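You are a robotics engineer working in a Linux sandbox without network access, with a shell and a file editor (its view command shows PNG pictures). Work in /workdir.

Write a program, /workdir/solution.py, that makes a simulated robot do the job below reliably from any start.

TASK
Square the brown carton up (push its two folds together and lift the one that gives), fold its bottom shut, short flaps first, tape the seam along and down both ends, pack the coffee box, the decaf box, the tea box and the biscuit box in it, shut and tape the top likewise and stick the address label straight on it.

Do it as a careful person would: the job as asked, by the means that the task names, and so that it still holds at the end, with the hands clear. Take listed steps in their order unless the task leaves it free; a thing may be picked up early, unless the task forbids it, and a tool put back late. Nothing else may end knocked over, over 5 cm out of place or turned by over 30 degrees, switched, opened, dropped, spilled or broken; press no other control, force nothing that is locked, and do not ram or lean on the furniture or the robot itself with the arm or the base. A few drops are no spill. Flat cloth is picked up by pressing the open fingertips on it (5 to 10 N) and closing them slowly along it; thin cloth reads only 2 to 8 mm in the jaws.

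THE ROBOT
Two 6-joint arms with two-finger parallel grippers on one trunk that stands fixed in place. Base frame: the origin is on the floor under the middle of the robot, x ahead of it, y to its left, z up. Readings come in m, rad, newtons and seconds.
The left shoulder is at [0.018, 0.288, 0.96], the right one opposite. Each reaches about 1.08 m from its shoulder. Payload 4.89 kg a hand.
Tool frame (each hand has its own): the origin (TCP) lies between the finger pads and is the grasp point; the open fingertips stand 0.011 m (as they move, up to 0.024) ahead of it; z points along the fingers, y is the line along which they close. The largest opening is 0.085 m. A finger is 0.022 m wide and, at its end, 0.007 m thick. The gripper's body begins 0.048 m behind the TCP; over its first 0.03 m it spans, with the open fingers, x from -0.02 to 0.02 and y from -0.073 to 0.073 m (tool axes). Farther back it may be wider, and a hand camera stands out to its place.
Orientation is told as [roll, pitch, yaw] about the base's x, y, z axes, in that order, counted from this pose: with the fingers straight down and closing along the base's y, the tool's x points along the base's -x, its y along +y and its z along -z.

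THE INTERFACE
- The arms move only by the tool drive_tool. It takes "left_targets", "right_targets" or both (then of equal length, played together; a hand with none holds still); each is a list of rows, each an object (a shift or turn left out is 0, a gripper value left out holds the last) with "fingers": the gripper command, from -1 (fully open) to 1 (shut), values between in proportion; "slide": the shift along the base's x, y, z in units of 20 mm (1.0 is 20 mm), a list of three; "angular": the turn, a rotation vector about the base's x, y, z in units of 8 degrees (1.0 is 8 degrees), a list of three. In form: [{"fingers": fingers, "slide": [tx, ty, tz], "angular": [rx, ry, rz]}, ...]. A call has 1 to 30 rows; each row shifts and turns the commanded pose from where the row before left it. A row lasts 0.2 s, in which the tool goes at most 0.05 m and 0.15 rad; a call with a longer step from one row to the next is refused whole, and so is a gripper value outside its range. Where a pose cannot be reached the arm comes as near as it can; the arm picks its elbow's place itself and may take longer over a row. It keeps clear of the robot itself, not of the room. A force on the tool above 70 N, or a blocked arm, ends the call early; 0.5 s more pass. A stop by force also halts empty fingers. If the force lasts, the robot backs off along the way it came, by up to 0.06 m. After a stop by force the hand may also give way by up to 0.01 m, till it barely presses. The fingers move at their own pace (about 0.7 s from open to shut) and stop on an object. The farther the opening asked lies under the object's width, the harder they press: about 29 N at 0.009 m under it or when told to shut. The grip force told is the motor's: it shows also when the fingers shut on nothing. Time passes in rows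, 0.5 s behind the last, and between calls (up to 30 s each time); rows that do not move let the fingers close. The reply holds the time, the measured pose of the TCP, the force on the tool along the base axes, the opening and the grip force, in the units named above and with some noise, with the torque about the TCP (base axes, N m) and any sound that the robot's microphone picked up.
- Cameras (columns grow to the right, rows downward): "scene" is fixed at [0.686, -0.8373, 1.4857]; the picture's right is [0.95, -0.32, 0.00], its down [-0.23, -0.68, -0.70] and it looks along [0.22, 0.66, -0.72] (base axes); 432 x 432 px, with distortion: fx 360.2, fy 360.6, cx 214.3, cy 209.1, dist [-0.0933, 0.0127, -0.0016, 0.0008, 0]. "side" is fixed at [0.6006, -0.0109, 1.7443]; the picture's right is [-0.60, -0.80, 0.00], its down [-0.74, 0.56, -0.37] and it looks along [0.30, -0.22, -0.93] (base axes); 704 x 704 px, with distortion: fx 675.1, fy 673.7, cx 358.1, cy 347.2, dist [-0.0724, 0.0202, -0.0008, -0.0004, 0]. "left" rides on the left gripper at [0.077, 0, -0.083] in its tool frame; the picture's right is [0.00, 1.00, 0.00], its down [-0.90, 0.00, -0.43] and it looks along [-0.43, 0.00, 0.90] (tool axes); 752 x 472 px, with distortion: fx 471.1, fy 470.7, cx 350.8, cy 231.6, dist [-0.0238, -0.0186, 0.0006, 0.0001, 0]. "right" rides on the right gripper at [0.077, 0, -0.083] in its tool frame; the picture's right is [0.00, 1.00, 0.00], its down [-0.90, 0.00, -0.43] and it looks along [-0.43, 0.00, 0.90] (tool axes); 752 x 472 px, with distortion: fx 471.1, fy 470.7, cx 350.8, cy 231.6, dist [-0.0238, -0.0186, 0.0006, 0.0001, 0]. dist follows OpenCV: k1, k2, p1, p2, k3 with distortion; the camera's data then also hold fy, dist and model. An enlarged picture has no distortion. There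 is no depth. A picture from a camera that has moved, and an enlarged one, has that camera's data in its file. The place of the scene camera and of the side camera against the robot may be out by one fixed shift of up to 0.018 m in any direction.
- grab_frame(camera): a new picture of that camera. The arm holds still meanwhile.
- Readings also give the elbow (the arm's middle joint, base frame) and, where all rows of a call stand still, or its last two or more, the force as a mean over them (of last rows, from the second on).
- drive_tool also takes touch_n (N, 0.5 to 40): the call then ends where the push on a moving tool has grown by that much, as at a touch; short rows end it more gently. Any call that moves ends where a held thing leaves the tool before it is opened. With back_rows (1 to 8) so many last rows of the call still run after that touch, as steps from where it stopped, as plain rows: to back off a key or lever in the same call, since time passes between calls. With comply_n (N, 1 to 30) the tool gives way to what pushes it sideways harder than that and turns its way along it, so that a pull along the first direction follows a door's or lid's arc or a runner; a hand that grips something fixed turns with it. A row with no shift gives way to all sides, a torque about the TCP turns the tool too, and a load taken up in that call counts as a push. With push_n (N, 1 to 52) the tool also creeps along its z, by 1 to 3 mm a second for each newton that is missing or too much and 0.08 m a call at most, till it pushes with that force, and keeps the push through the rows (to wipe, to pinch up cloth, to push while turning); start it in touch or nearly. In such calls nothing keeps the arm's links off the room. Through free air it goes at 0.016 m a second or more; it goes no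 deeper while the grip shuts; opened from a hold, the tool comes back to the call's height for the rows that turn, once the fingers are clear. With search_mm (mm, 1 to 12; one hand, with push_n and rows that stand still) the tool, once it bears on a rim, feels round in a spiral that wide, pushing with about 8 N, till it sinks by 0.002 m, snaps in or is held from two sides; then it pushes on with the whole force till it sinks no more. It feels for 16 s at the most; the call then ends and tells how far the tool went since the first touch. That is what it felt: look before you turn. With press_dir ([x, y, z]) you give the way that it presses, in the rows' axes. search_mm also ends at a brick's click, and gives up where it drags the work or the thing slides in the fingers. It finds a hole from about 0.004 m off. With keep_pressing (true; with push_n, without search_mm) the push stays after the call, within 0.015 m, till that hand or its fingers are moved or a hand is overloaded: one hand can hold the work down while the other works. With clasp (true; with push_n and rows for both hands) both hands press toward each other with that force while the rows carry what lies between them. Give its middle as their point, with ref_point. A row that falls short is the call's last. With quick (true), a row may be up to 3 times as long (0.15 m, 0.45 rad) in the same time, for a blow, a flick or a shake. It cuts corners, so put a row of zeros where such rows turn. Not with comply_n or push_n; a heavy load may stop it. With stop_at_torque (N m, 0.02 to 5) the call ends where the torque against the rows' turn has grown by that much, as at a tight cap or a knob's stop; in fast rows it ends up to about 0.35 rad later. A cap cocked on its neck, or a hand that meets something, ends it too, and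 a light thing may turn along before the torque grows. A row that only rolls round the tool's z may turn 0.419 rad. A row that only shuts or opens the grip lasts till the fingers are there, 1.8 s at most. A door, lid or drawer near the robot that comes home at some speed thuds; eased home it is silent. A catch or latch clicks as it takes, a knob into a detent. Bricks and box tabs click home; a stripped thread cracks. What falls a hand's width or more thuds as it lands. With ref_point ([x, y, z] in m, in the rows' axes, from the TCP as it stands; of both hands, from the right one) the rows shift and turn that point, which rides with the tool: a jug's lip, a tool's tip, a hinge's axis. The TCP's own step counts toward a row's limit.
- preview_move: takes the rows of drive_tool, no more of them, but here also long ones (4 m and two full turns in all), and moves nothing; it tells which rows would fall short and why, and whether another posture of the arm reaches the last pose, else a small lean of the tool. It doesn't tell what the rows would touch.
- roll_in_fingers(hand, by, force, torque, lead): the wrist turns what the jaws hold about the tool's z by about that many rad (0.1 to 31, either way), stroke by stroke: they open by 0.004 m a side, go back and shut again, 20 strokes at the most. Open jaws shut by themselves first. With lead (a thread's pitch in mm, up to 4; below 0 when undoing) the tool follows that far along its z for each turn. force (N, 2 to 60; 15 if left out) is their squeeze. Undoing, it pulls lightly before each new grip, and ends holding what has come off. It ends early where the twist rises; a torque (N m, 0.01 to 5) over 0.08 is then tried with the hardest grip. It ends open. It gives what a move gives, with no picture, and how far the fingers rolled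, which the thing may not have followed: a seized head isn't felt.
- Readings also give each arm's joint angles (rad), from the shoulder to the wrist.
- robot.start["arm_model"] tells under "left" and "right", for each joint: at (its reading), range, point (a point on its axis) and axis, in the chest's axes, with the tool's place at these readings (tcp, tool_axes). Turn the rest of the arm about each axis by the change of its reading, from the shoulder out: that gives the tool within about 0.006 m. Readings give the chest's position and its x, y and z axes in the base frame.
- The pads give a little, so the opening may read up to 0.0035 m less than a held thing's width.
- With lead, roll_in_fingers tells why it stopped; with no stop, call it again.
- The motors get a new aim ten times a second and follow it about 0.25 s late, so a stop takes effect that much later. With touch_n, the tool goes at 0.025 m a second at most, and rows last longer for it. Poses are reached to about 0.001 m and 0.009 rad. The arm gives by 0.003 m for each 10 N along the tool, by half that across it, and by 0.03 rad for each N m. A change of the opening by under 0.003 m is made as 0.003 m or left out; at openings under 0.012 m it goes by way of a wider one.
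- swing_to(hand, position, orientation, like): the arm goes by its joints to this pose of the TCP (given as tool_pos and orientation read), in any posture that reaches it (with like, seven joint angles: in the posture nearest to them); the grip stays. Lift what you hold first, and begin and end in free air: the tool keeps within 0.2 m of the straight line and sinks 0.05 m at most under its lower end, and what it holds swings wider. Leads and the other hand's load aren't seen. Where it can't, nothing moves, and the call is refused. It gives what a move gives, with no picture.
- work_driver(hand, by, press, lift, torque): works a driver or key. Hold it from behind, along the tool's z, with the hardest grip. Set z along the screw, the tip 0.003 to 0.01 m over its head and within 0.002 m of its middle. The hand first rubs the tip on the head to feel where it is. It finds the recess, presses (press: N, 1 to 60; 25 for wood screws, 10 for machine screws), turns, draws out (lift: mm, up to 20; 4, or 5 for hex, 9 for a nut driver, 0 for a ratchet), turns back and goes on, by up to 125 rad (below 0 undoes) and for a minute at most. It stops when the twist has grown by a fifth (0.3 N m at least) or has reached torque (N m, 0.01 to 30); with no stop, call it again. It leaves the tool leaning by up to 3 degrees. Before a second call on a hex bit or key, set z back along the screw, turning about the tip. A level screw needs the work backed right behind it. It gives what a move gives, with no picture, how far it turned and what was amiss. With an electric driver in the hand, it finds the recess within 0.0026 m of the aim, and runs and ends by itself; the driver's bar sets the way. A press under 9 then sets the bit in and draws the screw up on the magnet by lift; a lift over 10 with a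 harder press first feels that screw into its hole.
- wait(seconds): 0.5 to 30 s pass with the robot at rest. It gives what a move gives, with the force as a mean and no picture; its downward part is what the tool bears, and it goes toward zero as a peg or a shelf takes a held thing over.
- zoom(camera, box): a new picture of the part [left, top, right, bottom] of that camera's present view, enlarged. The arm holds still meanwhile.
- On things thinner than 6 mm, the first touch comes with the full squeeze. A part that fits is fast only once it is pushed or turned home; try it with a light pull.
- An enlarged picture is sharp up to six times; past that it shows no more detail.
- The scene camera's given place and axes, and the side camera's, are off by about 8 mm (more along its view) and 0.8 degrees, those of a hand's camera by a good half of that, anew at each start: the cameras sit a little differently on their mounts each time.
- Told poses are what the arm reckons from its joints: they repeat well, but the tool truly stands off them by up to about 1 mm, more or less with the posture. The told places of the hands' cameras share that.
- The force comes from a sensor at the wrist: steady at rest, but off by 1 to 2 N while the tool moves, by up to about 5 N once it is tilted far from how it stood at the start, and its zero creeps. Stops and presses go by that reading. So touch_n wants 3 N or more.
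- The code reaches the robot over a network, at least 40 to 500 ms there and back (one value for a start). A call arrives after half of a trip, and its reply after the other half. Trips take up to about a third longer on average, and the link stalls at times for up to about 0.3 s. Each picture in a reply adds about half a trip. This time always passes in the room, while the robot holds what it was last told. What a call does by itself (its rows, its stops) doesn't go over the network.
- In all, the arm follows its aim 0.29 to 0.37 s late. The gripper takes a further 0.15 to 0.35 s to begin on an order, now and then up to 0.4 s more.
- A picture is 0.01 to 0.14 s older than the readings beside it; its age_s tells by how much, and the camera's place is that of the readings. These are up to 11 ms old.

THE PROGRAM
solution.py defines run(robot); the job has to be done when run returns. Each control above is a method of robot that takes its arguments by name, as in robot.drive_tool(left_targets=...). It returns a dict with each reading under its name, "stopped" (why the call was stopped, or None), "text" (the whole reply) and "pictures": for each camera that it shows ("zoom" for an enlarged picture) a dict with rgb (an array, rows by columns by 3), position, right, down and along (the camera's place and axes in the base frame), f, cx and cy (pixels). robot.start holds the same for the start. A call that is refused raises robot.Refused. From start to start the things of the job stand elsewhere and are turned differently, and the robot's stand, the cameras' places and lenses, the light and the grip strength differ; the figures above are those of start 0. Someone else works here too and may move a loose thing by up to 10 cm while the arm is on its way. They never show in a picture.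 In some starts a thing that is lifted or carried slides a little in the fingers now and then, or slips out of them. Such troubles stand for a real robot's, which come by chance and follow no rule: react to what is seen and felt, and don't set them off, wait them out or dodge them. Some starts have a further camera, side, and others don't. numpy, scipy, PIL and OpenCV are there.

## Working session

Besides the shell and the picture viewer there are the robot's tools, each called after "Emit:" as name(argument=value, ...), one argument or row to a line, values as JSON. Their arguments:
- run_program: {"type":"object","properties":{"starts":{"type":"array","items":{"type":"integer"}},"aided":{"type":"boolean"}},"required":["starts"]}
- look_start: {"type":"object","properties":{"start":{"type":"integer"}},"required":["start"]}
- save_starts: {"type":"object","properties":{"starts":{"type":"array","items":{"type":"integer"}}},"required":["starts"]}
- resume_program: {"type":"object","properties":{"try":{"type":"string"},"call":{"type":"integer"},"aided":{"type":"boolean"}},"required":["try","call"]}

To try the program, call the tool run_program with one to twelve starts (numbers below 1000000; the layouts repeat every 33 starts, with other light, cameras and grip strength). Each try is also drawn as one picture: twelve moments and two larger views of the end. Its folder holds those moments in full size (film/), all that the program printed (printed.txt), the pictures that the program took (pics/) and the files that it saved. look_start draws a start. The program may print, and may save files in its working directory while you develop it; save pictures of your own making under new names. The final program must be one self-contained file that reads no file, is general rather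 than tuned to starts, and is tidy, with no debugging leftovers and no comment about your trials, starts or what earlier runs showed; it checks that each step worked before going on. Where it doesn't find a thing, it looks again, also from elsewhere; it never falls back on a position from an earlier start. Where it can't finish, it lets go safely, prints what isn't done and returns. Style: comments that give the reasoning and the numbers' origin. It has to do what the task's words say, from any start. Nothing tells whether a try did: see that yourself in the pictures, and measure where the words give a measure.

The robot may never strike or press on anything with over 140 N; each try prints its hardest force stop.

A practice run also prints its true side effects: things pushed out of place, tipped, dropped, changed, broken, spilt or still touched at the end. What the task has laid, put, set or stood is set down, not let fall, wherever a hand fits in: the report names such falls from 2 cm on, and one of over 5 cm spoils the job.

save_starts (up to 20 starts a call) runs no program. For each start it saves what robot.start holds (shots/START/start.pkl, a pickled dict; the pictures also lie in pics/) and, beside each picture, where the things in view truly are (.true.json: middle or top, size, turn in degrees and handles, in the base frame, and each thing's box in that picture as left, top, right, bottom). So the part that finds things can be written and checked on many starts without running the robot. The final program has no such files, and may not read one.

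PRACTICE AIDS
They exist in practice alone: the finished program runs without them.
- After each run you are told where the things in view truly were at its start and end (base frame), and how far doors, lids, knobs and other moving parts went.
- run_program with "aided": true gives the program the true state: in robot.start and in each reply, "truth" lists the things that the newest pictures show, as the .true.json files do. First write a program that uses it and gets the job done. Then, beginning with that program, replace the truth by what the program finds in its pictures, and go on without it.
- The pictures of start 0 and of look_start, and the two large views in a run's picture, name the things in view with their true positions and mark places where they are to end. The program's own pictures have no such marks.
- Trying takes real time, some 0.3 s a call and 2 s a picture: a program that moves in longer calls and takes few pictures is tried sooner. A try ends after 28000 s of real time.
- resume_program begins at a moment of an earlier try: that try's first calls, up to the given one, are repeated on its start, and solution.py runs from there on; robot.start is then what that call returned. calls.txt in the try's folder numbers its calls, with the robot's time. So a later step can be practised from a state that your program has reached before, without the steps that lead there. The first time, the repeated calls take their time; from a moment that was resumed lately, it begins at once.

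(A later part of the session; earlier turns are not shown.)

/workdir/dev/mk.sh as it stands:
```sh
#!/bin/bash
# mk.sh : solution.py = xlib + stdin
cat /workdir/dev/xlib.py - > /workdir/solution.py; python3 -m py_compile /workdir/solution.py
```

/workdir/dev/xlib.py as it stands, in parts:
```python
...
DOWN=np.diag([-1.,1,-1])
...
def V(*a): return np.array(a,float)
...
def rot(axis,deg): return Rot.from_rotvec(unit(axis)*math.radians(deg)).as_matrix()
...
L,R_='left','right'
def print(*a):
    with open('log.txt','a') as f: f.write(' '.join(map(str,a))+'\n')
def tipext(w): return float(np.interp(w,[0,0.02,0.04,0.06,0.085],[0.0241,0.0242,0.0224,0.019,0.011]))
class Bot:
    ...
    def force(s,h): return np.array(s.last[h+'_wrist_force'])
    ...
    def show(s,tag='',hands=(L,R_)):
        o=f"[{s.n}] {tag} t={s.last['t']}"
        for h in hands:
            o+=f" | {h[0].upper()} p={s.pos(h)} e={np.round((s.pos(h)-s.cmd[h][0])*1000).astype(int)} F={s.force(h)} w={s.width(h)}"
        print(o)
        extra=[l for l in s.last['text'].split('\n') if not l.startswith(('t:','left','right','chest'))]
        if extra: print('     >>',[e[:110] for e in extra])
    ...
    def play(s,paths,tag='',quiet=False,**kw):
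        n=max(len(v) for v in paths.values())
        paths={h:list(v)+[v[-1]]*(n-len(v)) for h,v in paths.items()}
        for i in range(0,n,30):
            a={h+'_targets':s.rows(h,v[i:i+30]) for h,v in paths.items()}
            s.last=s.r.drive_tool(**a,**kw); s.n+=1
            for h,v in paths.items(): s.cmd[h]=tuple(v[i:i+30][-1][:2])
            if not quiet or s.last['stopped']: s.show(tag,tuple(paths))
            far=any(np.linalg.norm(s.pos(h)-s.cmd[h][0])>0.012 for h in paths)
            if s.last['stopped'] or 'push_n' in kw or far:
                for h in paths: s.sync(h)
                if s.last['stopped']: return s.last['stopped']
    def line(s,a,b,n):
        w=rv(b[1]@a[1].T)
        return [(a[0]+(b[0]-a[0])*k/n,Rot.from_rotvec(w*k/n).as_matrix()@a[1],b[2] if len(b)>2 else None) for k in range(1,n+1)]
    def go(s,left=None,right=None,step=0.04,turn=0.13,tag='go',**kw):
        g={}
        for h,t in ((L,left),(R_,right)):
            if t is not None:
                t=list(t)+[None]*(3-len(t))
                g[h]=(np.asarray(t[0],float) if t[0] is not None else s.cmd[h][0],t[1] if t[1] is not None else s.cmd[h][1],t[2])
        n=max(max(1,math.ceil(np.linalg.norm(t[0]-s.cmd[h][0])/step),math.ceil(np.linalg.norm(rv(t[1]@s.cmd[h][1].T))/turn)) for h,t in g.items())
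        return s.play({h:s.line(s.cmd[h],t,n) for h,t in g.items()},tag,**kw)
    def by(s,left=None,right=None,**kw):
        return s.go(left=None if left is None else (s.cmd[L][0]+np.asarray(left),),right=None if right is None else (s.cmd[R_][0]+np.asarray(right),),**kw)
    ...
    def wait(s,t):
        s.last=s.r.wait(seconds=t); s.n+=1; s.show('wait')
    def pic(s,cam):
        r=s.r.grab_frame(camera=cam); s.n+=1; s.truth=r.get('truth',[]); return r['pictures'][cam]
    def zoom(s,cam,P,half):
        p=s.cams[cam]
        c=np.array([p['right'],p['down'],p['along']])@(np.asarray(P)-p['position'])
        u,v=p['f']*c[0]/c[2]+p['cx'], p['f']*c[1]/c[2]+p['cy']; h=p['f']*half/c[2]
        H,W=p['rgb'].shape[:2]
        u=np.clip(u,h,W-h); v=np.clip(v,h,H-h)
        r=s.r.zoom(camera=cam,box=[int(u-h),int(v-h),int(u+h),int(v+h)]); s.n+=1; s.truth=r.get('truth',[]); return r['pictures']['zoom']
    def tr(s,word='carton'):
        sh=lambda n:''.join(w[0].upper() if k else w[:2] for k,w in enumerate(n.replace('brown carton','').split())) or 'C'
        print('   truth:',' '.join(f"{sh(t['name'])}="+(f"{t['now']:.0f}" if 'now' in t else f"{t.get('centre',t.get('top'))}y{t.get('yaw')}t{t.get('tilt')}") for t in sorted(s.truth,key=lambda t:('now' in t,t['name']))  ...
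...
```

Emit:
run_program(
  starts=[15],
  aided=true,
)

```text
start 15: the program ran to its end; ended at 27 s after 18 calls; force stops 0; side effects: parcel right is still touched; parcel left is still touched; picture: runs/007_start15/film.png
truly, at the start (base frame, m): brown carton middle [0.77, -0.205, 0.742], turned -90.0 degrees; coffee box middle [0.757, 0.027, 0.761], turned 16.0 degrees; brown carton inside top [0.725, -0.205, 0.818], turned -90.0 degrees; decaf box middle [0.642, 0.18, 0.761], turned -93.0 degrees; tea box middle [0.763, 0.136, 0.76], turned 19.0 degrees; biscuit box middle [0.95, -0.104, 0.759], turned 96.0 degrees; address label middle [0.933, 0.02, 0.815], turned -90.0 degrees; brown carton back bottom flap middle [0.681, -0.355, 0.751], turned to 0.0 degrees (shut 90.0, open 0.0); brown carton back wall middle [0.77, -0.355, 0.751], turned to 178.0 degrees (shut 90.0, open 0.0); brown carton right bottom flap middle [0.685, -0.39, 0.744], turned to -0.0 degrees (shut 90.0, open 0.0); brown carton right wall middle [0.77, -0.39, 0.744], turned to 2.0 degrees (shut 90.0, open 0.0); brown carton back top flap middle [0.859, -0.355, 0.751], turned to 0.0 degrees (shut 90.0, open 0.0); brown carton front bottom flap middle [0.681, -0.205, 0.742], turned to 0.0 degrees (shut 90.0, open 0.0); brown carton left bottom flap middle [0.685, -0.17, 0.748], turned to 0.0 degrees (shut 90.0, open 0.0); brown carton left wall middle [0.77, -0.17, 0.748], turned to 2.0 degrees (shut 90.0, open 0.0); brown carton front top flap middle [0.859, -0.205, 0.742], turned to 0.0 degrees (shut 90.0, open 0.0)
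truly, at the end (base frame, m): brown carton middle [0.773, -0.093, 0.787], turned -91.0 degrees; coffee box middle [0.758, 0.041, 0.761], turned 5.0 degrees; brown carton inside top [0.729, -0.061, 0.857], turned -91.0 degrees; decaf box middle [0.642, 0.18, 0.761], turned -93.0 degrees; tea box middle [0.763, 0.136, 0.76], turned 19.0 degrees; biscuit box middle [0.95, -0.104, 0.759], turned 96.0 degrees; address label middle [0.947, 0.053, 0.815], turned -105.0 degrees; brown carton left wall middle [0.773, -0.058, 0.778], turned to 2.0 degrees (shut 90.0, open 0.0); brown carton left bottom flap middle [0.688, -0.057, 0.777], turned to 1.2 degrees (shut 90.0, open 0.0); brown carton left top flap middle [0.858, -0.06, 0.777], turned to 1.3 degrees (shut 90.0, open 0.0); brown carton right wall middle [0.77, -0.261, 0.865], turned to 2.0 degrees (shut 90.0, open 0.0); brown carton front bottom flap middle [0.684, -0.092, 0.786], turned to -0.9 degrees (shut 90.0, open 0.0); brown carton front top flap middle [0.862, -0.094, 0.786], turned to -1.0 degrees (shut 90.0, open 0.0); brown carton right top flap middle [0.855, -0.262, 0.865], turned to -0.0 degrees (shut 90.0, open 0.0); brown carton back wall middle [0.771, -0.226, 0.857], turned to 178.0 degrees (shut 90.0, open 0.0); brown carton right bottom flap middle [0.685, -0.259, 0.865], turned to -0.0 degrees (shut 90.0, open 0.0)
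truly, parts that move: brown carton back bottom flap turns from 90 (shut) to 0 (open) degrees: 0 at the start, 0 to 0 on the way, 0 at the end; brown carton back wall turns from 90 (shut) to 0 (open) degrees: 178 at the start, 178 to 178 on the way, 178 at the end; brown carton right bottom flap turns from 90 (shut) to 0 (open) degrees: -0 at the start, -0 to -0 on the way, -0 at the end; brown carton right wall turns from 90 (shut) to 0 (open) degrees: 2 at the start, 2 to 2 on the way, 2 at the end; brown carton back top flap turns from 90 (shut) to 0 (open) degrees: 0 at the start, 0 to 0 on the way, 0 at the end; brown carton front bottom flap turns from 90 (shut) to 0 (open) degrees: 0 at the start, -0.9 to 0 on the way, -0.9 at the end; brown carton left bottom flap turns from 90 (shut) to 0 (open) degrees: 0 at the start, 0 to 1.2 on the way, 1.2 at the end; brown carton left wall turns from 90 (shut) to 0 (open) degrees: 2 at the start, 2 to 2.1 on the way, 2 at the end
```

```bash
cd /workdir; cat > dev/l <<'E'
#!/bin/bash
d=$(ls -dt /workdir/runs/*/ | head -1); echo $d; cut -c1-${W:-210} $d/log.txt | tail -${1:-40}
E
chmod +x dev/l; dev/l; python3 dev/mont.py last 4 400
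```

```text
/workdir/runs/007_start15/
[1] go t=3.4 | L p=[ 0.7693 -0.0729  0.9135] e=[-1  1 -1] F=[-0.3  0.4 -0.3] w=0.0505 | R p=[ 0.7701 -0.4839  0.9125] e=[0 0 0] F=[-0.2 -0.1 -0.1] w=0.0505
[2] go t=5.7 | L p=[ 0.77   -0.0731  0.7648] e=[0 1 0] F=[-0.4  0.2  2.4] w=0.0505 | R p=[ 0.7701 -0.4832  0.7623] e=[0 1 0] F=[ 0.4 -0.4  0.2] w=0.0505
[3] go t=8.8 | R p=[ 0.7699 -0.4649  0.7628] e=[  0 -11   1] F=[-0.2 -0.2  0. ] w=0.0505
     >> ['stopped in row 12 (right hand): the force on the tool changed by as much as was asked; the commanded pose now ']
[4]  t=10.4 | R p=[ 0.7701 -0.4598  0.7627] e=[0 5 0] F=[ 0.5 -6.2  0.4] w=0.0505
[4]  t=10.4 | L p=[ 0.7704 -0.0705  0.7665] e=[0 3 2] F=[-0.1  3.9  3.2] w=0.0505 | R p=[ 0.7701 -0.4598  0.7627] e=[0 0 0] F=[ 0.5 -6.2  0.4] w=0.0505
   truth: C=[0.77, -0.189, 0.742]y-90.0t0 in=[0.725, -0.189, 0.818]y-90.0tNone baW=178 frTF=0 leBF=0 leTF=0 leW=2 riBF=-0 riTF=-0 riW=2
[7] arc8 t=13.0 | L p=[ 0.7708 -0.0691  0.7672] e=[1 5 3] F=[0.1 6.8 4.6] w=0.0508 | R p=[ 0.7698 -0.4566  0.7783] e=[0 0 0] F=[-0.1 -9.2  0.2] w=0.0505
   truth: C=[0.77, -0.186, 0.746]y-90.0t2 in=[0.726, -0.183, 0.823]y-90.0tNone baW=178 frBF=0 frTF=0 leBF=0 leTF=0 leW=2 riBF=-0 riTF=-0 riW=2
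[9] arc15 t=15.4 | L p=[ 0.771  -0.0689  0.7677] e=[1 5 3] F=[0.2 8.5 5.1] w=0.0508 | R p=[ 0.7701 -0.4537  0.7975] e=[ 0 -1  1] F=[ -0.1 -11.2   0.2] w=0.0505
   truth: C=[0.77, -0.184, 0.752]y-90.0t5 in=[0.726, -0.177, 0.828]y-90.0tNone baW=178 frBF=0 frTF=0 leBF=0 leTF=0 leW=2 riBF=-0 riTF=-0 riW=2
[11] arc30 t=17.8 | L p=[ 0.7715 -0.0671  0.7697] e=[1 7 5] F=[-0.5 12.8  9. ] w=0.0513 | R p=[ 0.7701 -0.4414  0.8346] e=[ 0 -3  2] F=[  0.1 -18.    3.1] w=0.0505
   truth: C=[0.771, -0.176, 0.763]y-90.0t11 in=[0.726, -0.161, 0.838]y-90.0tNone baW=178 frBF=0 frTF=0 leBF=0 leTF=0 leW=2 riBF=-0 riTF=-0 riW=2
[13] arc50 t=20.8 | L p=[ 0.773  -0.0654  0.7745] e=[ 3  8 10] F=[-0.9 18.2 17.2] w=0.0521 | R p=[ 0.7706 -0.4122  0.8771] e=[ 1 -8  5] F=[  0.  -27.4   7.5] w=0.0505
   truth: C=[0.772, -0.156, 0.776]y-90.0t18 in=[0.728, -0.132, 0.849]y-90.0tNone baW=178 frBF=0 frTF=0 leBF=0 leTF=0 leW=2 riBF=-0 riTF=-0 riW=2
[15] arc70 t=24.3 | L p=[ 0.7724 -0.0661  0.7724] e=[2 8 8] F=[ 0.3 17.9 11.7] w=0.0599 | R p=[ 0.77   -0.3684  0.9044] e=[ 0 -9  6] F=[ -2.3 -30.9   9.4] w=0.0497
   truth: C=[0.773, -0.12, 0.784]y-91.0t23 in=[0.729, -0.089, 0.855]y-91.0tNone baW=178 frBF=0 frTF=-1 leBF=0 leTF=1 leW=2 riBF=-0 riTF=-0 riW=2
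[17] arc90 t=26.4 | R p=[ 0.7706 -0.3382  0.9135] e=[  1 -30   6] F=[-0.4 -4.6 -1.1] w=0.0491
     >> ['stopped in row 7 (left hand): the held thing left the tool; the commanded pose is now the measured one']
[17] arc90 t=26.4 | L p=[ 0.773  -0.0619  0.7785] e=[ 3 12 14] F=[-2.2  5.2  9. ] w=0.0659 | R p=[ 0.7706 -0.3382  0.9135] e=[0 0 0] F=[-0.4 -4.6 -1.1] w=0.0491
     >> ['stopped in row 7 (left hand): the held thing left the tool; the commanded pose is now the measured one']
   truth: C=[0.773, -0.093, 0.787]y-91.0t24 in=[0.729, -0.06, 0.857]y-91.0tNone baW=178 frBF=-1 frTF=-1 leBF=1 leTF=1 leW=2 riBF=-0 riTF=-0 riW=2
/workdir/runs/007_start15 8
```

View /workdir/m.png

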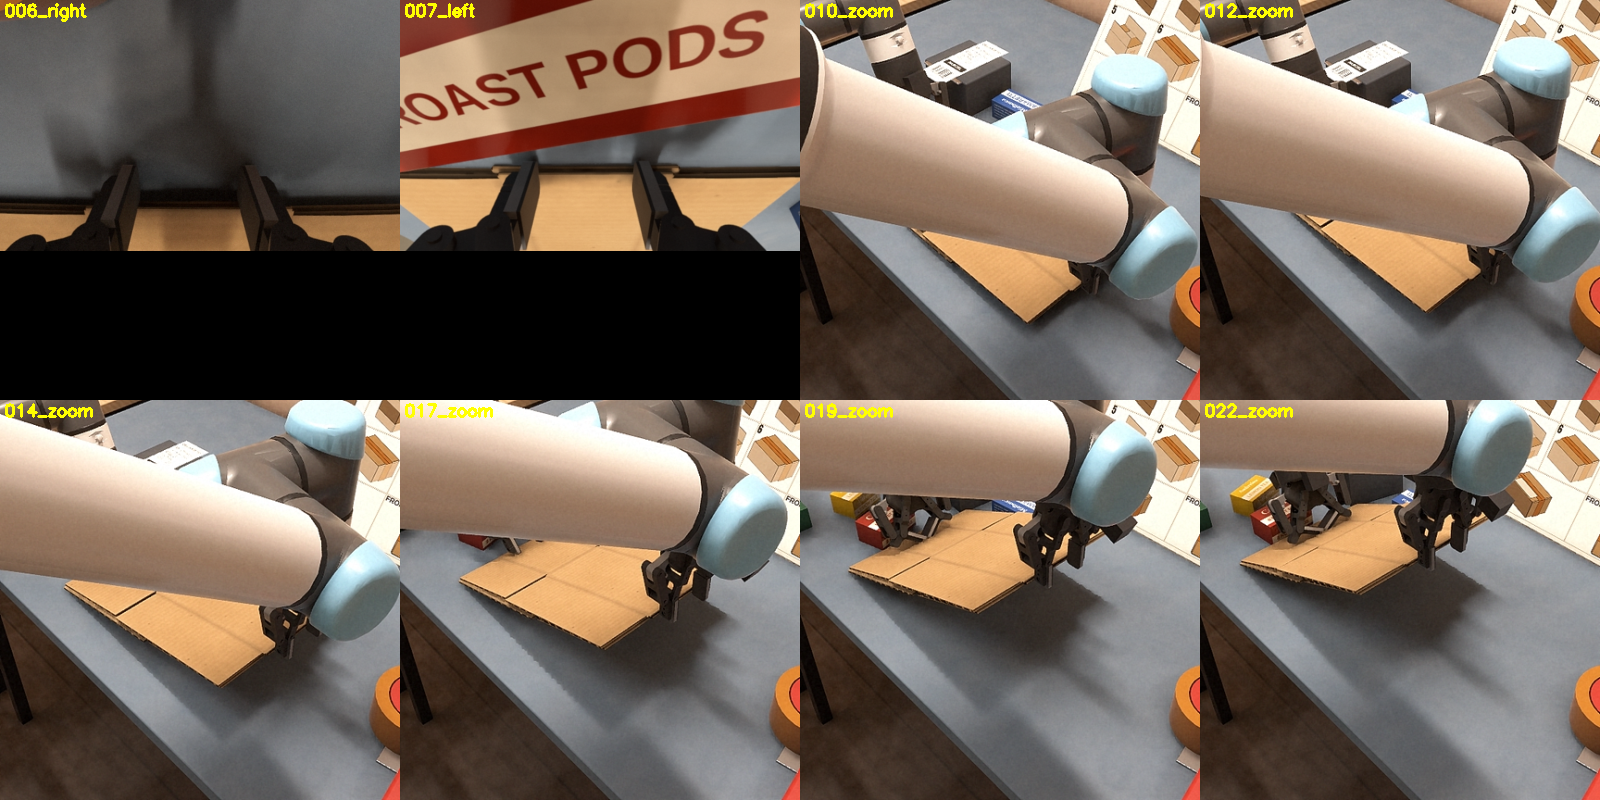

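```bash
cd /workdir; dev/mk.sh <<'E'
def run(robot):
    b=Bot(robot); b.cams=robot.start['pictures']
    RL=rot(Z,-90)@DOWN; RR=rot(Z,90)@DOWN
    w=0.05
    def tcp(tip,R): return tip-R[:,2]*tipext(w)
    pl=tcp(V(0.77,-0.095+0.011+0.003,0.7402),RL); pr=tcp(V(0.77,-0.465-0.011-0.008,0.7415),RR)
    b.go(left=(pl+Z*0.15,RL,w),right=(pr+Z*0.15,RR,w))
    b.go(left=(pl,RL),right=(pr,RR),step=0.02)
    b.by(right=Y*0.03,step=0.002,touch_n=5)
    b.by(right=Y*0.003); b.show()
    b.by(right=Z*0.025+Y*0.001,step=0.004); b.show()
    b.pic('right'); b.tr()
    for k in range(7):
        b.by(right=Y*0.003,step=0.001,quiet=True); b.show()
        b.pic('right'); b.tr()
        if b.force(R_)[1]<-45: break
    b.zoom('side',V(0.77,-0.27,0.8),0.28); b.tr()
E
```

```text
(no output)
```

Emit:
run_program(
  starts=[15],
  aided=true,
)

```text
start 15: the program ran to its end; ended at 23 s after 21 calls; force stops 0; side effects: parcel is still touched; parcel right is still touched; parcel left is still touched; picture: runs/008_start15/film.png
truly, at the start (base frame, m): brown carton middle [0.77, -0.205, 0.742], turned -90.0 degrees; coffee box middle [0.757, 0.027, 0.761], turned 16.0 degrees; brown carton inside top [0.725, -0.205, 0.818], turned -90.0 degrees; decaf box middle [0.642, 0.18, 0.761], turned -93.0 degrees; tea box middle [0.763, 0.136, 0.76], turned 19.0 degrees; biscuit box middle [0.95, -0.104, 0.759], turned 96.0 degrees; address label middle [0.933, 0.02, 0.815], turned -90.0 degrees; brown carton back bottom flap middle [0.681, -0.355, 0.751], turned to 0.0 degrees (shut 90.0, open 0.0); brown carton back wall middle [0.77, -0.355, 0.751], turned to 178.0 degrees (shut 90.0, open 0.0); brown carton right bottom flap middle [0.685,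 -0.39, 0.744], turned to -0.0 degrees (shut 90.0, open 0.0); brown carton right wall middle [0.77, -0.39, 0.744], turned to 2.0 degrees (shut 90.0, open 0.0); brown carton back top flap middle [0.859, -0.355, 0.751], turned to 0.0 degrees (shut 90.0, open 0.0); brown carton front bottom flap middle [0.681, -0.205, 0.742], turned to 0.0 degrees (shut 90.0, open 0.0); brown carton left bottom flap middle [0.685, -0.17, 0.748], turned to 0.0 degrees (shut 90.0, open 0.0); brown carton left wall middle [0.77, -0.17, 0.748], turned to 2.0 degrees (shut 90.0, open 0.0); brown carton front top flap middle [0.859, -0.205, 0.742], turned to 0.0 degrees (shut 90.0, open 0.0)
truly, at the end (base frame, m): brown carton middle [0.772, -0.189, 0.75], turned -90.0 degrees; coffee box middle [0.757, 0.027, 0.761], turned 16.0 degrees; brown carton inside top [0.728, -0.184, 0.826], turned -90.0 degrees; decaf box middle [0.642, 0.18, 0.761], turned -93.0 degrees; tea box middle [0.763, 0.136, 0.76], turned 19.0 degrees; biscuit box middle [0.95, -0.104, 0.759], turned 96.0 degrees; address label middle [0.933, 0.02, 0.815], turned -90.0 degrees; brown carton left wall middle [0.773, -0.154, 0.754], turned to 2.0 degrees (shut 90.0, open 0.0); brown carton right wall middle [0.771, -0.374, 0.766], turned to 2.0 degrees (shut 90.0, open 0.0); brown carton left bottom flap middle [0.688, -0.153, 0.754], turned to 0.0 degrees (shut 90.0, open 0.0); brown carton left top flap middle [0.858, -0.155, 0.754], turned to 0.0 degrees (shut 90.0, open 0.0); brown carton back wall middle [0.771, -0.338, 0.77], turned to 178.0 degrees (shut 90.0, open 0.0); brown carton right bottom flap middle [0.686, -0.373, 0.766], turned to -0.0 degrees (shut 90.0, open 0.0); brown carton right top flap middle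 [0.856, -0.374, 0.766], turned to -0.0 degrees (shut 90.0, open 0.0); red tape gun middle [0.789, -0.606, 0.769], turned 10.0 degrees; brown carton front bottom flap middle [0.684, -0.189, 0.75], turned to 0.0 degrees (shut 90.0, open 0.0)
truly, parts that move: brown carton back bottom flap turns from 90 (shut) to 0 (open) degrees: 0 at the start, 0 to 0 on the way, 0 at the end; brown carton back wall turns from 90 (shut) to 0 (open) degrees: 178 at the start, 178 to 178 on the way, 178 at the end; brown carton right bottom flap turns from 90 (shut) to 0 (open) degrees: -0 at the start, -0 to -0 on the way, -0 at the end; brown carton right wall turns from 90 (shut) to 0 (open) degrees: 2 at the start, 2 to 2 on the way, 2 at the end; brown carton back top flap turns from 90 (shut) to 0 (open) degrees: 0 at the start, 0 to 0 on the way, 0 at the end; brown carton front bottom flap turns from 90 (shut) to 0 (open) degrees: 0 at the start, 0 to 0 on the way, 0 at the end; brown carton left bottom flap turns from 90 (shut) to 0 (open) degrees: 0 at the start, 0 to 0 on the way, 0 at the end; brown carton left wall turns from 90 (shut) to 0 (open) degrees: 2 at the start, 2 to 2 on the way, 2 at the end
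```

```bash
cd /workdir; dev/l
```

```text
/workdir/runs/008_start15/
[1] go t=3.3 | L p=[ 0.7693 -0.0805  0.9113] e=[-1  1  0] F=[-0.3  0.4  0.2] w=0.0505 | R p=[ 0.7699 -0.4833  0.9128] e=[0 1 1] F=[ 0.2 -0.3  0.1] w=0.0505
[2] go t=5.6 | L p=[ 0.7698 -0.0808  0.7622] e=[0 0 1] F=[-0.2 -0.3  1.8] w=0.0505 | R p=[ 0.7707 -0.484   0.7624] e=[1 0 0] F=[0.  0.4 0.1] w=0.0505
[3] go t=8.1 | R p=[ 0.7703 -0.4712  0.7625] e=[  0 -17   0] F=[ 0.  -0.7  0.1] w=0.0505
     >> ['stopped in row 9 (right hand): the force on the tool changed by as much as was asked; the commanded pose now l']
[4] go t=9.0 | R p=[ 0.7702 -0.4702  0.7625] e=[ 0 -2  0] F=[ 0.6 -4.4 -0.1] w=0.0505
[4]  t=9.0 | L p=[ 0.77   -0.0791  0.7621] e=[0 2 1] F=[-0.6  3.3  0.5] w=0.0505 | R p=[ 0.7702 -0.4702  0.7625] e=[ 0 -2  0] F=[ 0.6 -4.4 -0.1] w=0.0505
[5] go t=11.1 | R p=[ 0.7697 -0.4687  0.7873] e=[-1 -2  0] F=[ 0.  -3.5 -0.7] w=0.0505
[5]  t=11.1 | L p=[ 0.77   -0.0789  0.7621] e=[0 2 1] F=[-0.9  3.9  0.7] w=0.0505 | R p=[ 0.7697 -0.4687  0.7873] e=[-1 -2  0] F=[ 0.  -3.5 -0.7] w=0.0505
   truth: C=[0.771, -0.199, 0.749]y-90.0t4 in=[0.726, -0.194, 0.826]y-90.0tNone baW=178 frBF=0 leBF=0 leTF=0 leW=2 riBF=-0 riTF=-0 riW=2
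[7]  t=12.7 | L p=[ 0.7703 -0.078   0.7622] e=[0 3 1] F=[-0.8  6.3  1. ] w=0.0505 | R p=[ 0.7703 -0.4678  0.7877] e=[ 0 -4  0] F=[ 0.3 -7.2 -0.2] w=0.0505
   truth: C=[0.771, -0.198, 0.749]y-90.0t4 in=[0.727, -0.193, 0.826]y-90.0tNone baW=178 frBF=0 leBF=0 leTF=0 leW=2 riBF=-0 riTF=-0 riW=2
[9]  t=14.3 | L p=[ 0.7706 -0.0762  0.7621] e=[1 5 1] F=[-0.9 10.5  1.4] w=0.0505 | R p=[ 0.7701 -0.466   0.7885] e=[ 0 -5  1] F=[  0.3 -12.2   0.3] w=0.0505
   truth: C=[0.771, -0.196, 0.749]y-90.0t4 in=[0.727, -0.191, 0.826]y-90.0tNone baW=178 frBF=0 leBF=0 leTF=0 leW=2 riBF=-0 riTF=-0 riW=2
[11]  t=15.9 | L p=[ 0.7704 -0.0752  0.7622] e=[0 6 1] F=[-1.3 14.3  2.1] w=0.0505 | R p=[ 0.7699 -0.4645  0.789 ] e=[ 0 -6  2] F=[  0.7 -16.2   0.8] w=0.0505
   truth: C=[0.772, -0.195, 0.75]y-90.0t4 in=[0.727, -0.189, 0.826]y-90.0tNone baW=178 frBF=0 leBF=0 leTF=0 leW=2 riBF=-0 riTF=-0 riW=2
[13]  t=17.5 | L p=[ 0.7711 -0.0735  0.7623] e=[1 8 1] F=[-1.4 18.5  1.8] w=0.0505 | R p=[ 0.7704 -0.4629  0.7882] e=[ 0 -8  1] F=[  0.5 -20.9   1.5] w=0.0505
   truth: C=[0.772, -0.193, 0.749]y-90.0t4 in=[0.727, -0.188, 0.826]y-90.0tNone baW=178 frBF=0 leBF=0 leTF=0 leW=2 riBF=-0 riTF=-0 riW=2
[15]  t=19.1 | L p=[ 0.7711 -0.0726  0.7625] e=[1 8 2] F=[-1.1 21.2  2.8] w=0.0505 | R p=[ 0.7702 -0.4617  0.7887] e=[  0 -10   1] F=[  0.6 -23.9   1.1] w=0.0505
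   truth: C=[0.772, -0.192, 0.75]y-90.0t4 in=[0.727, -0.186, 0.826]y-90.0tNone baW=178 frBF=0 leBF=0 leTF=0 leW=2 riBF=-0 riTF=-0 riW=2
[17]  t=20.8 | L p=[ 0.7714 -0.0713  0.7623] e=[ 1 10  1] F=[-1.9 24.8  2.7] w=0.0505 | R p=[ 0.7707 -0.4604  0.7894] e=[  0 -11   2] F=[  0.5 -27.7   1.4] w=0.0505
   truth: C=[0.772, -0.191, 0.75]y-90.0t4 in=[0.728, -0.185, 0.826]y-90.0tNone baW=178 frBF=0 leBF=0 leTF=0 leW=2 riBF=-0 riTF=-0 riW=2
[19]  t=22.4 | L p=[ 0.7717 -0.07    0.7624] e=[ 2 11  1] F=[-2.  28.2  3.7] w=0.0505 | R p=[ 0.7703 -0.4587  0.7893] e=[0 0 0] F=[  1.  -31.9   1.6] w=0.0505
   truth: C=[0.772, -0.189, 0.75]y-90.0t4 in=[0.728, -0.184, 0.826]y-90.0tNone baW=178 frBF=0 leBF=0 leTF=0 leW=2 riBF=-0 riTF=-0 riW=2
   truth: C=[0.772, -0.189, 0.75]y-90.0t4 in=[0.728, -0.184, 0.826]y-90.0tNone baW=178 frBF=0 leBF=0 leTF=0 leW=2 riBF=-0 riTF=-0 riW=2
```

```bash
cd /workdir; dev/mk.sh <<'E'
def run(robot):
    b=Bot(robot); b.cams=robot.start['pictures']
    w=0.05
    RL=rot(X,-9)@rot(Z,-90)@DOWN; RR=rot(X,12)@rot(Z,90)@DOWN
    def tcp(edge,R): return edge-R@V(-0.011,0,tipext(w))
    pl=tcp(V(0.77,-0.095+0.003,0.7432),RL); pr=tcp(V(0.77,-0.465-0.008,0.7490),RR)
    b.go(left=(pl+Z*0.15,RL,w),right=(pr+Z*0.15,RR,w))
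    b.go(left=(pl,RL),right=(pr,RR),step=0.02)
    b.by(right=Y*0.03,step=0.002,touch_n=5)
    b.by(right=Y*0.005); b.show()
    b.by(right=Z*0.012+Y*0.001,step=0.004); b.show()
    b.pic('right'); b.tr()
    for k in range(7):
        b.play({R_:b.line(b.cmd[R_],(b.cmd[R_][0]+Y*0.002,RR),3),L:b.line(b.cmd[L],(b.cmd[L][0]-Y*0.002,RL),3)},quiet=True); b.show(); print(b.last['left_orientation'],b.last['right_orientation'])
        b.pic('right'); b.tr()
        if b.force(R_)[1]<-45: break
    b.pic('left'); b.zoom('side',V(0.77,-0.27,0.8),0.28); b.tr()
E
sed -i 's/>0.012 for h in paths/>0.03 for h in paths/' dev/xlib.py solution.py
```

```text
(no output)
```

Emit:
run_program(
  starts=[15],
  aided=true,
)

```text
start 15: the program ran to its end; ended at 21 s after 22 calls; force stops 0; side effects: parcel is still touched; parcel back is still touched; parcel left is still touched; picture: runs/009_start15/film.png
truly, at the start (base frame, m): brown carton middle [0.77, -0.205, 0.742], turned -90.0 degrees; coffee box middle [0.757, 0.027, 0.761], turned 16.0 degrees; brown carton inside top [0.725, -0.205, 0.818], turned -90.0 degrees; decaf box middle [0.642, 0.18, 0.761], turned -93.0 degrees; tea box middle [0.763, 0.136, 0.76], turned 19.0 degrees; biscuit box middle [0.95, -0.104, 0.759], turned 96.0 degrees; address label middle [0.933, 0.02, 0.815], turned -90.0 degrees; brown carton back bottom flap middle [0.681, -0.355, 0.751], turned to 0.0 degrees (shut 90.0, open 0.0); brown carton back wall middle [0.77, -0.355, 0.751], turned to 178.0 degrees (shut 90.0, open 0.0); brown carton right bottom flap middle [0.685, -0.39, 0.744], turned to -0.0 degrees (shut 90.0, open 0.0); brown carton right wall middle [0.77, -0.39, 0.744], turned to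 2.0 degrees (shut 90.0, open 0.0); brown carton back top flap middle [0.859, -0.355, 0.751], turned to 0.0 degrees (shut 90.0, open 0.0); brown carton front bottom flap middle [0.681, -0.205, 0.742], turned to 0.0 degrees (shut 90.0, open 0.0); brown carton left bottom flap middle [0.685, -0.17, 0.748], turned to 0.0 degrees (shut 90.0, open 0.0); brown carton left wall middle [0.77, -0.17, 0.748], turned to 2.0 degrees (shut 90.0, open 0.0); brown carton front top flap middle [0.859, -0.205, 0.742], turned to 0.0 degrees (shut 90.0, open 0.0)
truly, at the end (base frame, m): brown carton middle [0.772, -0.2, 0.742], turned -90.0 degrees; coffee box middle [0.757, 0.027, 0.761], turned 16.0 degrees; brown carton inside top [0.727, -0.2, 0.818], turned -90.0 degrees; decaf box middle [0.642, 0.18, 0.761], turned -93.0 degrees; tea box middle [0.763, 0.136, 0.76], turned 19.0 degrees; biscuit box middle [0.95, -0.104, 0.759], turned 96.0 degrees; address label middle [0.933, 0.02, 0.815], turned -90.0 degrees; brown carton left wall middle [0.772, -0.164, 0.756], turned to 8.1 degrees (shut 90.0, open 0.0); brown carton right wall middle [0.771, -0.384, 0.752], turned to 8.1 degrees (shut 90.0, open 0.0); brown carton left bottom flap middle [0.687, -0.163, 0.756], turned to 0.0 degrees (shut 90.0, open 0.0); brown carton left top flap middle [0.857, -0.164, 0.756], turned to 0.0 degrees (shut 90.0, open 0.0); brown carton back wall middle [0.771, -0.348, 0.767], turned to 171.9 degrees (shut 90.0, open 0.0); brown carton right bottom flap middle [0.686, -0.384, 0.752], turned to -0.0 degrees (shut 90.0, open 0.0); brown carton right top flap middle [0.856, -0.385, 0.752], turned to -0.0 degrees (shut 90.0, open 0.0); red tape gun middle [0.789, -0.606, 0.769], turned 10.0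 degrees; brown carton front bottom flap middle [0.683, -0.199, 0.742], turned to 0.0 degrees (shut 90.0, open 0.0)
truly, parts that move: brown carton back bottom flap turns from 90 (shut) to 0 (open) degrees: 0 at the start, 0 to 0 on the way, 0 at the end; brown carton back wall turns from 90 (shut) to 0 (open) degrees: 178 at the start, 171.9 to 178 on the way, 171.9 at the end; brown carton right bottom flap turns from 90 (shut) to 0 (open) degrees: -0 at the start, -0 to -0 on the way, -0 at the end; brown carton right wall turns from 90 (shut) to 0 (open) degrees: 2 at the start, 2 to 8.1 on the way, 8.1 at the end; brown carton back top flap turns from 90 (shut) to 0 (open) degrees: 0 at the start, 0 to 0 on the way, 0 at the end; brown carton front bottom flap turns from 90 (shut) to 0 (open) degrees: 0 at the start, 0 to 0 on the way, 0 at the end; brown carton left bottom flap turns from 90 (shut) to 0 (open) degrees: 0 at the start, 0 to 0 on the way, 0 at the end; brown carton left wall turns from 90 (shut) to 0 (open) degrees: 2 at the start, 2 to 8.1 on the way, 8.1 at the end
```

```bash
cd /workdir; dev/l
```

```text
/workdir/runs/009_start15/
[1] go t=3.3 | L p=[ 0.7692 -0.0788  0.9115] e=[-1 -1  0] F=[ 0.   0.3 -0.2] w=0.0505 | R p=[ 0.7697 -0.4882  0.918 ] e=[0 0 1] F=[-0.1 -0.3  0. ] w=0.0505
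[2] go t=5.6 | L p=[ 0.7697 -0.0784  0.7635] e=[ 0 -1  2] F=[-2.1  1.   6.6] w=0.0505 | R p=[ 0.7701 -0.4877  0.7677] e=[0 0 1] F=[-0.1  0.6  0.1] w=0.0505
[3] go t=8.1 | R p=[ 0.7699 -0.4763  0.7678] e=[  0 -18   1] F=[-0.4 -0.6  0.1] w=0.0505
     >> ['stopped in row 9 (right hand): the force on the tool changed by as much as was asked; the commanded pose now l']
[4] go t=9.0 | R p=[ 0.7697 -0.4738  0.7678] e=[ 0 -3  0] F=[ 0.  -6.8 -0.2] w=0.0505
[4]  t=9.0 | L p=[ 0.7697 -0.0764  0.7636] e=[0 1 2] F=[-0.5  5.7  1.3] w=0.0505 | R p=[ 0.7697 -0.4738  0.7678] e=[ 0 -3  0] F=[ 0.  -6.8 -0.2] w=0.0505
[5] go t=10.5 | R p=[ 0.77   -0.473   0.7796] e=[ 0 -3  0] F=[ 0.  -6.4 -0.1] w=0.0505
[5]  t=10.5 | L p=[ 0.7697 -0.0761  0.7636] e=[0 2 2] F=[-0.7  6.8  1.6] w=0.0505 | R p=[ 0.77   -0.473   0.7796] e=[ 0 -3  0] F=[ 0.  -6.4 -0.1] w=0.0505
   truth: C=[0.77, -0.199, 0.745]y-90.0t2 in=[0.726, -0.196, 0.822]y-90.0tNone baW=178 frBF=0 leBF=0 leTF=0 leW=2 riBF=-0 riTF=-0 riW=2
[7]  t=11.9 | L p=[ 0.7706 -0.0761  0.7637] e=[1 4 2] F=[-1.  11.4  2. ] w=0.0505 | R p=[ 0.7705 -0.4727  0.7803] e=[ 1 -4  0] F=[ -0.4 -11.9   0.2] w=0.0505
[0.002, -0.145, -1.569] [0.002, -0.199, 1.569]
   truth: C=[0.771, -0.199, 0.745]y-90.0t2 in=[0.726, -0.196, 0.822]y-90.0tNone baW=178 frBF=0 leBF=0 leTF=0 leW=2 riBF=-0 riTF=-0 riW=2
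[9]  t=13.3 | L p=[ 0.7706 -0.0764  0.7637] e=[1 5 2] F=[-0.3 15.3  1.7] w=0.0505 | R p=[ 0.7702 -0.4723  0.7807] e=[ 0 -6  1] F=[  0.2 -16.4   0.5] w=0.0505
[0.002, -0.143, -1.571] [0.002, -0.194, 1.567]
   truth: C=[0.771, -0.199, 0.742]y-90.0t0 in=[0.726, -0.199, 0.818]y-90.0tNone baW=173 frBF=0 leBF=0 leTF=0 leW=7 riBF=-0 riTF=-0 riW=7
[11]  t=14.7 | L p=[ 0.7712 -0.077   0.7638] e=[1 7 2] F=[-1.7 22.2  2.7] w=0.0505 | R p=[ 0.7702 -0.4726  0.7819] e=[ 0 -8  2] F=[  0.5 -20.6   1. ] w=0.0505
[0.002, -0.138, -1.571] [0.002, -0.19, 1.567]
   truth: C=[0.771, -0.2, 0.742]y-90.0t0 in=[0.727, -0.199, 0.818]y-90.0tNone baW=173 frBF=0 leBF=0 leTF=0 leW=7 riBF=-0 riTF=-0 riW=7
[13]  t=16.1 | L p=[ 0.7715 -0.0772  0.7638] e=[1 9 2] F=[-2.4 25.7  3.2] w=0.0508 | R p=[ 0.7707 -0.4726  0.782 ] e=[  1 -10   2] F=[ -0.3 -25.6   2.3] w=0.0505
[0.0, -0.135, -1.571] [0.0, -0.185, 1.567]
   truth: C=[0.772, -0.2, 0.742]y-90.0t0 in=[0.727, -0.2, 0.818]y-90.0tNone baW=173 frBF=0 leBF=0 leTF=0 leW=7 riBF=-0 riTF=-0 riW=7
[15]  t=17.5 | L p=[ 0.7716 -0.0774  0.7638] e=[ 2 10  2] F=[-2.7 31.1  3.9] w=0.0508 | R p=[ 0.7706 -0.4724  0.7827] e=[  1 -12   3] F=[ -0.3 -30.4   2.5] w=0.0505
[0.0, -0.129, -1.571] [0.0, -0.182, 1.568]
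   truth: C=[0.772, -0.2, 0.742]y-90.0t0 in=[0.727, -0.2, 0.818]y-90.0tNone baW=172 frBF=0 leBF=0 leTF=0 leW=8 riBF=-0 riTF=-0 riW=8
[17]  t=18.9 | L p=[ 0.7718 -0.0774  0.7636] e=[ 2 12  2] F=[-3.3 35.   5.8] w=0.0508 | R p=[ 0.771  -0.4722  0.7833] e=[  1 -14   3] F=[ -0.9 -35.3   3.6] w=0.0508
[-0.002, -0.126, -1.571] [0.0, -0.178, 1.567]
   truth: C=[0.772, -0.2, 0.742]y-90.0t0 in=[0.727, -0.2, 0.818]y-90.0tNone baW=172 frBF=0 leBF=0 leTF=0 leW=8 riBF=-0 riTF=-0 riW=8
[19]  t=20.4 | L p=[ 0.7721 -0.0774  0.7636] e=[ 2 14  2] F=[-3.7 40.4  5.5] w=0.0508 | R p=[ 0.7706 -0.4719  0.784 ] e=[  1 -16   4] F=[ -0.3 -41.2   3.8] w=0.0508
[-0.002, -0.121, -1.573] [0.0, -0.173, 1.565]
   truth: C=[0.772, -0.2, 0.742]y-90.0t0 in=[0.727, -0.2, 0.818]y-90.0tNone baW=172 frBF=0 leBF=0 leTF=0 leW=8 riBF=-0 riTF=-0 riW=8
   truth: C=[0.772, -0.2, 0.742]y-90.0t0 in=[0.727, -0.2, 0.818]y-90.0tNone baW=172 frBF=0 leBF=0 leTF=0 leW=8 riBF=-0 riTF=-0 riW=8
```

```bash
cd /workdir; cat > dev/x_sq.py <<'E'
w=0.05
def RLf(t): return rot(X,-t)@rot(Z,-90)@DOWN
def RRf(t): return rot(X,t)@rot(Z,90)@DOWN
def tcp(edge,R): return edge-R@V(-0.011,0,tipext(w))
def square(b):
    RL=RLf(9); RR=RRf(12)
    pl=tcp(V(0.77,-0.095+0.003,0.7440),RL); pr=tcp(V(0.77,-0.465-0.008,0.7490),RR)
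    b.go(left=(pl+Z*0.15,RL,w),right=(pr+Z*0.15,RR,w))
    b.go(left=(pl,RL),right=(pr,RR),step=0.02)
    b.by(right=Y*0.03,step=0.002,touch_n=5)
    b.by(right=Y*0.005)
    b.by(right=Z*0.012+Y*0.001,step=0.004)
    b.by(left=-Y*0.005,right=Y*0.005,step=0.001)
    b.by(left=Y*0.005,right=-Y*0.005+Z*0.005,step=0.001)
    yA=-0.095+0.004
    def poses(a,back=0):
        tl=np.interp(a,[10,60,90,130],[9,12,32,55]); RL=RLf(tl)
        el=V(0.77,yA+np.interp(a,[10,30,90],[0.0,0.002,0.004]),0.7405+0.022*math.sin(math.radians(tl)))
        tr=np.interp(a,[10,60,90,130],[12,12,20,40]); RR=RRf(tr); r=math.radians(a)
        rad=0.15-np.interp(a,[25,60],[0,0.015]); out=np.interp(a,[10,25,60],[0,0.0,0.0035])
        er=V(0.77,yA-0.22-rad*math.cos(r)-out*math.sin(r)+np.interp(a,[10,30],[0.004,0.001]),0.7435+rad*math.sin(r)-out*math.cos(r))
        return (tcp(el,RL),RL),(tcp(er,RR),RR)
    def sweep(a0,a1):
        ps=[poses(a) for a in np.linspace(a0,a1,int(abs(a1-a0)/3)+2)]
        b.play({L:[p[0] for p in ps],R_:[p[1] for p in ps]},f'to{a1}')
    return sweep
E
cat dev/x_sq.py - <<'E' | dev/mk.sh
def run(robot):
    b=Bot(robot); b.cams=robot.start['pictures']
    sweep=square(b)
    a=10
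    for a1 in (30,60,90,50,105,60,120,70):
        sweep(a,a1); a=a1
        b.zoom('side',V(0.77,-0.22,0.8),0.25); b.tr()
    b.wait(10); b.zoom('side',V(0.77,-0.22,0.8),0.25); b.tr()
E
```

```text
(no output)
```

Emit:
run_program(
  starts=[15],
  aided=true,
)

```text
start 15: the program ran to its end; ended at 59 s after 25 calls; force stops 0; side effects: none; picture: runs/010_start15/film.png
truly, at the start (base frame, m): brown carton middle [0.77, -0.205, 0.742], turned -90.0 degrees; coffee box middle [0.757, 0.027, 0.761], turned 16.0 degrees; brown carton inside top [0.725, -0.205, 0.818], turned -90.0 degrees; decaf box middle [0.642, 0.18, 0.761], turned -93.0 degrees; tea box middle [0.763, 0.136, 0.76], turned 19.0 degrees; biscuit box middle [0.95, -0.104, 0.759], turned 96.0 degrees; address label middle [0.933, 0.02, 0.815], turned -90.0 degrees; brown carton back bottom flap middle [0.681, -0.355, 0.751], turned to 0.0 degrees (shut 90.0, open 0.0); brown carton back wall middle [0.77, -0.355, 0.751], turned to 178.0 degrees (shut 90.0, open 0.0); brown carton right bottom flap middle [0.685, -0.39, 0.744], turned to -0.0 degrees (shut 90.0, open 0.0); brown carton right wall middle [0.77, -0.39, 0.744], turned to 2.0 degrees (shut 90.0, open 0.0); brown carton back top flap middle [0.859, -0.355, 0.751], turned to 0.0 degrees (shut 90.0, open 0.0); brown carton front bottom flap middle [0.681, -0.205, 0.742], turned to 0.0 degrees (shut 90.0, open 0.0); brown carton left bottom flap middle [0.685, -0.17, 0.748], turned to 0.0 degrees (shut 90.0, open 0.0); brown carton left wall middle [0.77, -0.17, 0.748], turned to 2.0 degrees (shut 90.0, open 0.0); brown carton front top flap middle [0.859, -0.205, 0.742], turned to 0.0 degrees (shut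 90.0, open 0.0)
truly, at the end (base frame, m): brown carton middle [0.772, -0.206, 0.742], turned -90.0 degrees; coffee box middle [0.759, 0.024, 0.761], turned 17.0 degrees; brown carton inside top [0.727, -0.206, 0.818], turned -90.0 degrees; decaf box middle [0.642, 0.18, 0.761], turned -93.0 degrees; tea box middle [0.763, 0.136, 0.76], turned 19.0 degrees; biscuit box middle [0.95, -0.104, 0.759], turned 96.0 degrees; address label middle [0.933, 0.02, 0.815], turned -90.0 degrees; brown carton left wall middle [0.772, -0.114, 0.816], turned to 74.5 degrees (shut 90.0, open 0.0); brown carton right wall middle [0.772, -0.338, 0.816], turned to 74.5 degrees (shut 90.0, open 0.0); brown carton left bottom flap middle [0.687, -0.114, 0.816], turned to 0.0 degrees (shut 90.0, open 0.0); brown carton left top flap middle [0.857, -0.114, 0.816], turned to 0.0 degrees (shut 90.0, open 0.0); brown carton right bottom flap middle [0.687, -0.338, 0.815], turned to -0.0 degrees (shut 90.0, open 0.0); brown carton right top flap middle [0.857, -0.338, 0.815], turned to -0.0 degrees (shut 90.0, open 0.0); brown carton back wall middle [0.772, -0.246, 0.89], turned to 105.5 degrees (shut 90.0, open 0.0); brown carton back bottom flap middle [0.683, -0.246, 0.89], turned to 0.0 degrees (shut 90.0, open 0.0); brown carton back top flap middle [0.861, -0.246, 0.89], turned to 0.0 degrees (shut 90.0, open 0.0)
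truly, parts that move: brown carton back bottom flap turns from 90 (shut) to 0 (open) degrees: 0 at the start, 0 to 0 on the way, 0 at the end; brown carton back wall turns from 90 (shut) to 0 (open) degrees: 178 at the start, 46.4 to 178 on the way, 105.5 at the end; brown carton right bottom flap turns from 90 (shut) to 0 (open) degrees: -0 at the start, -0 to -0 on the way, -0 at the end; brown carton right wall turns from 90 (shut) to 0 (open) degrees: 2 at the start, 2 to 133.6 on the way, 74.5 at the end; brown carton back top flap turns from 90 (shut) to 0 (open) degrees: 0 at the start, 0 to 0 on the way, 0 at the end; brown carton front bottom flap turns from 90 (shut) to 0 (open) degrees: 0 at the start, 0 to 0.7 on the way, 0.7 at the end; brown carton left bottom flap turns from 90 (shut) to 0 (open) degrees: 0 at the start, 0 to 0 on the way, 0 at the end; brown carton left wall turns from 90 (shut) to 0 (open) degrees: 2 at the start, 2 to 133.6 on the way, 74.5 at the end
```

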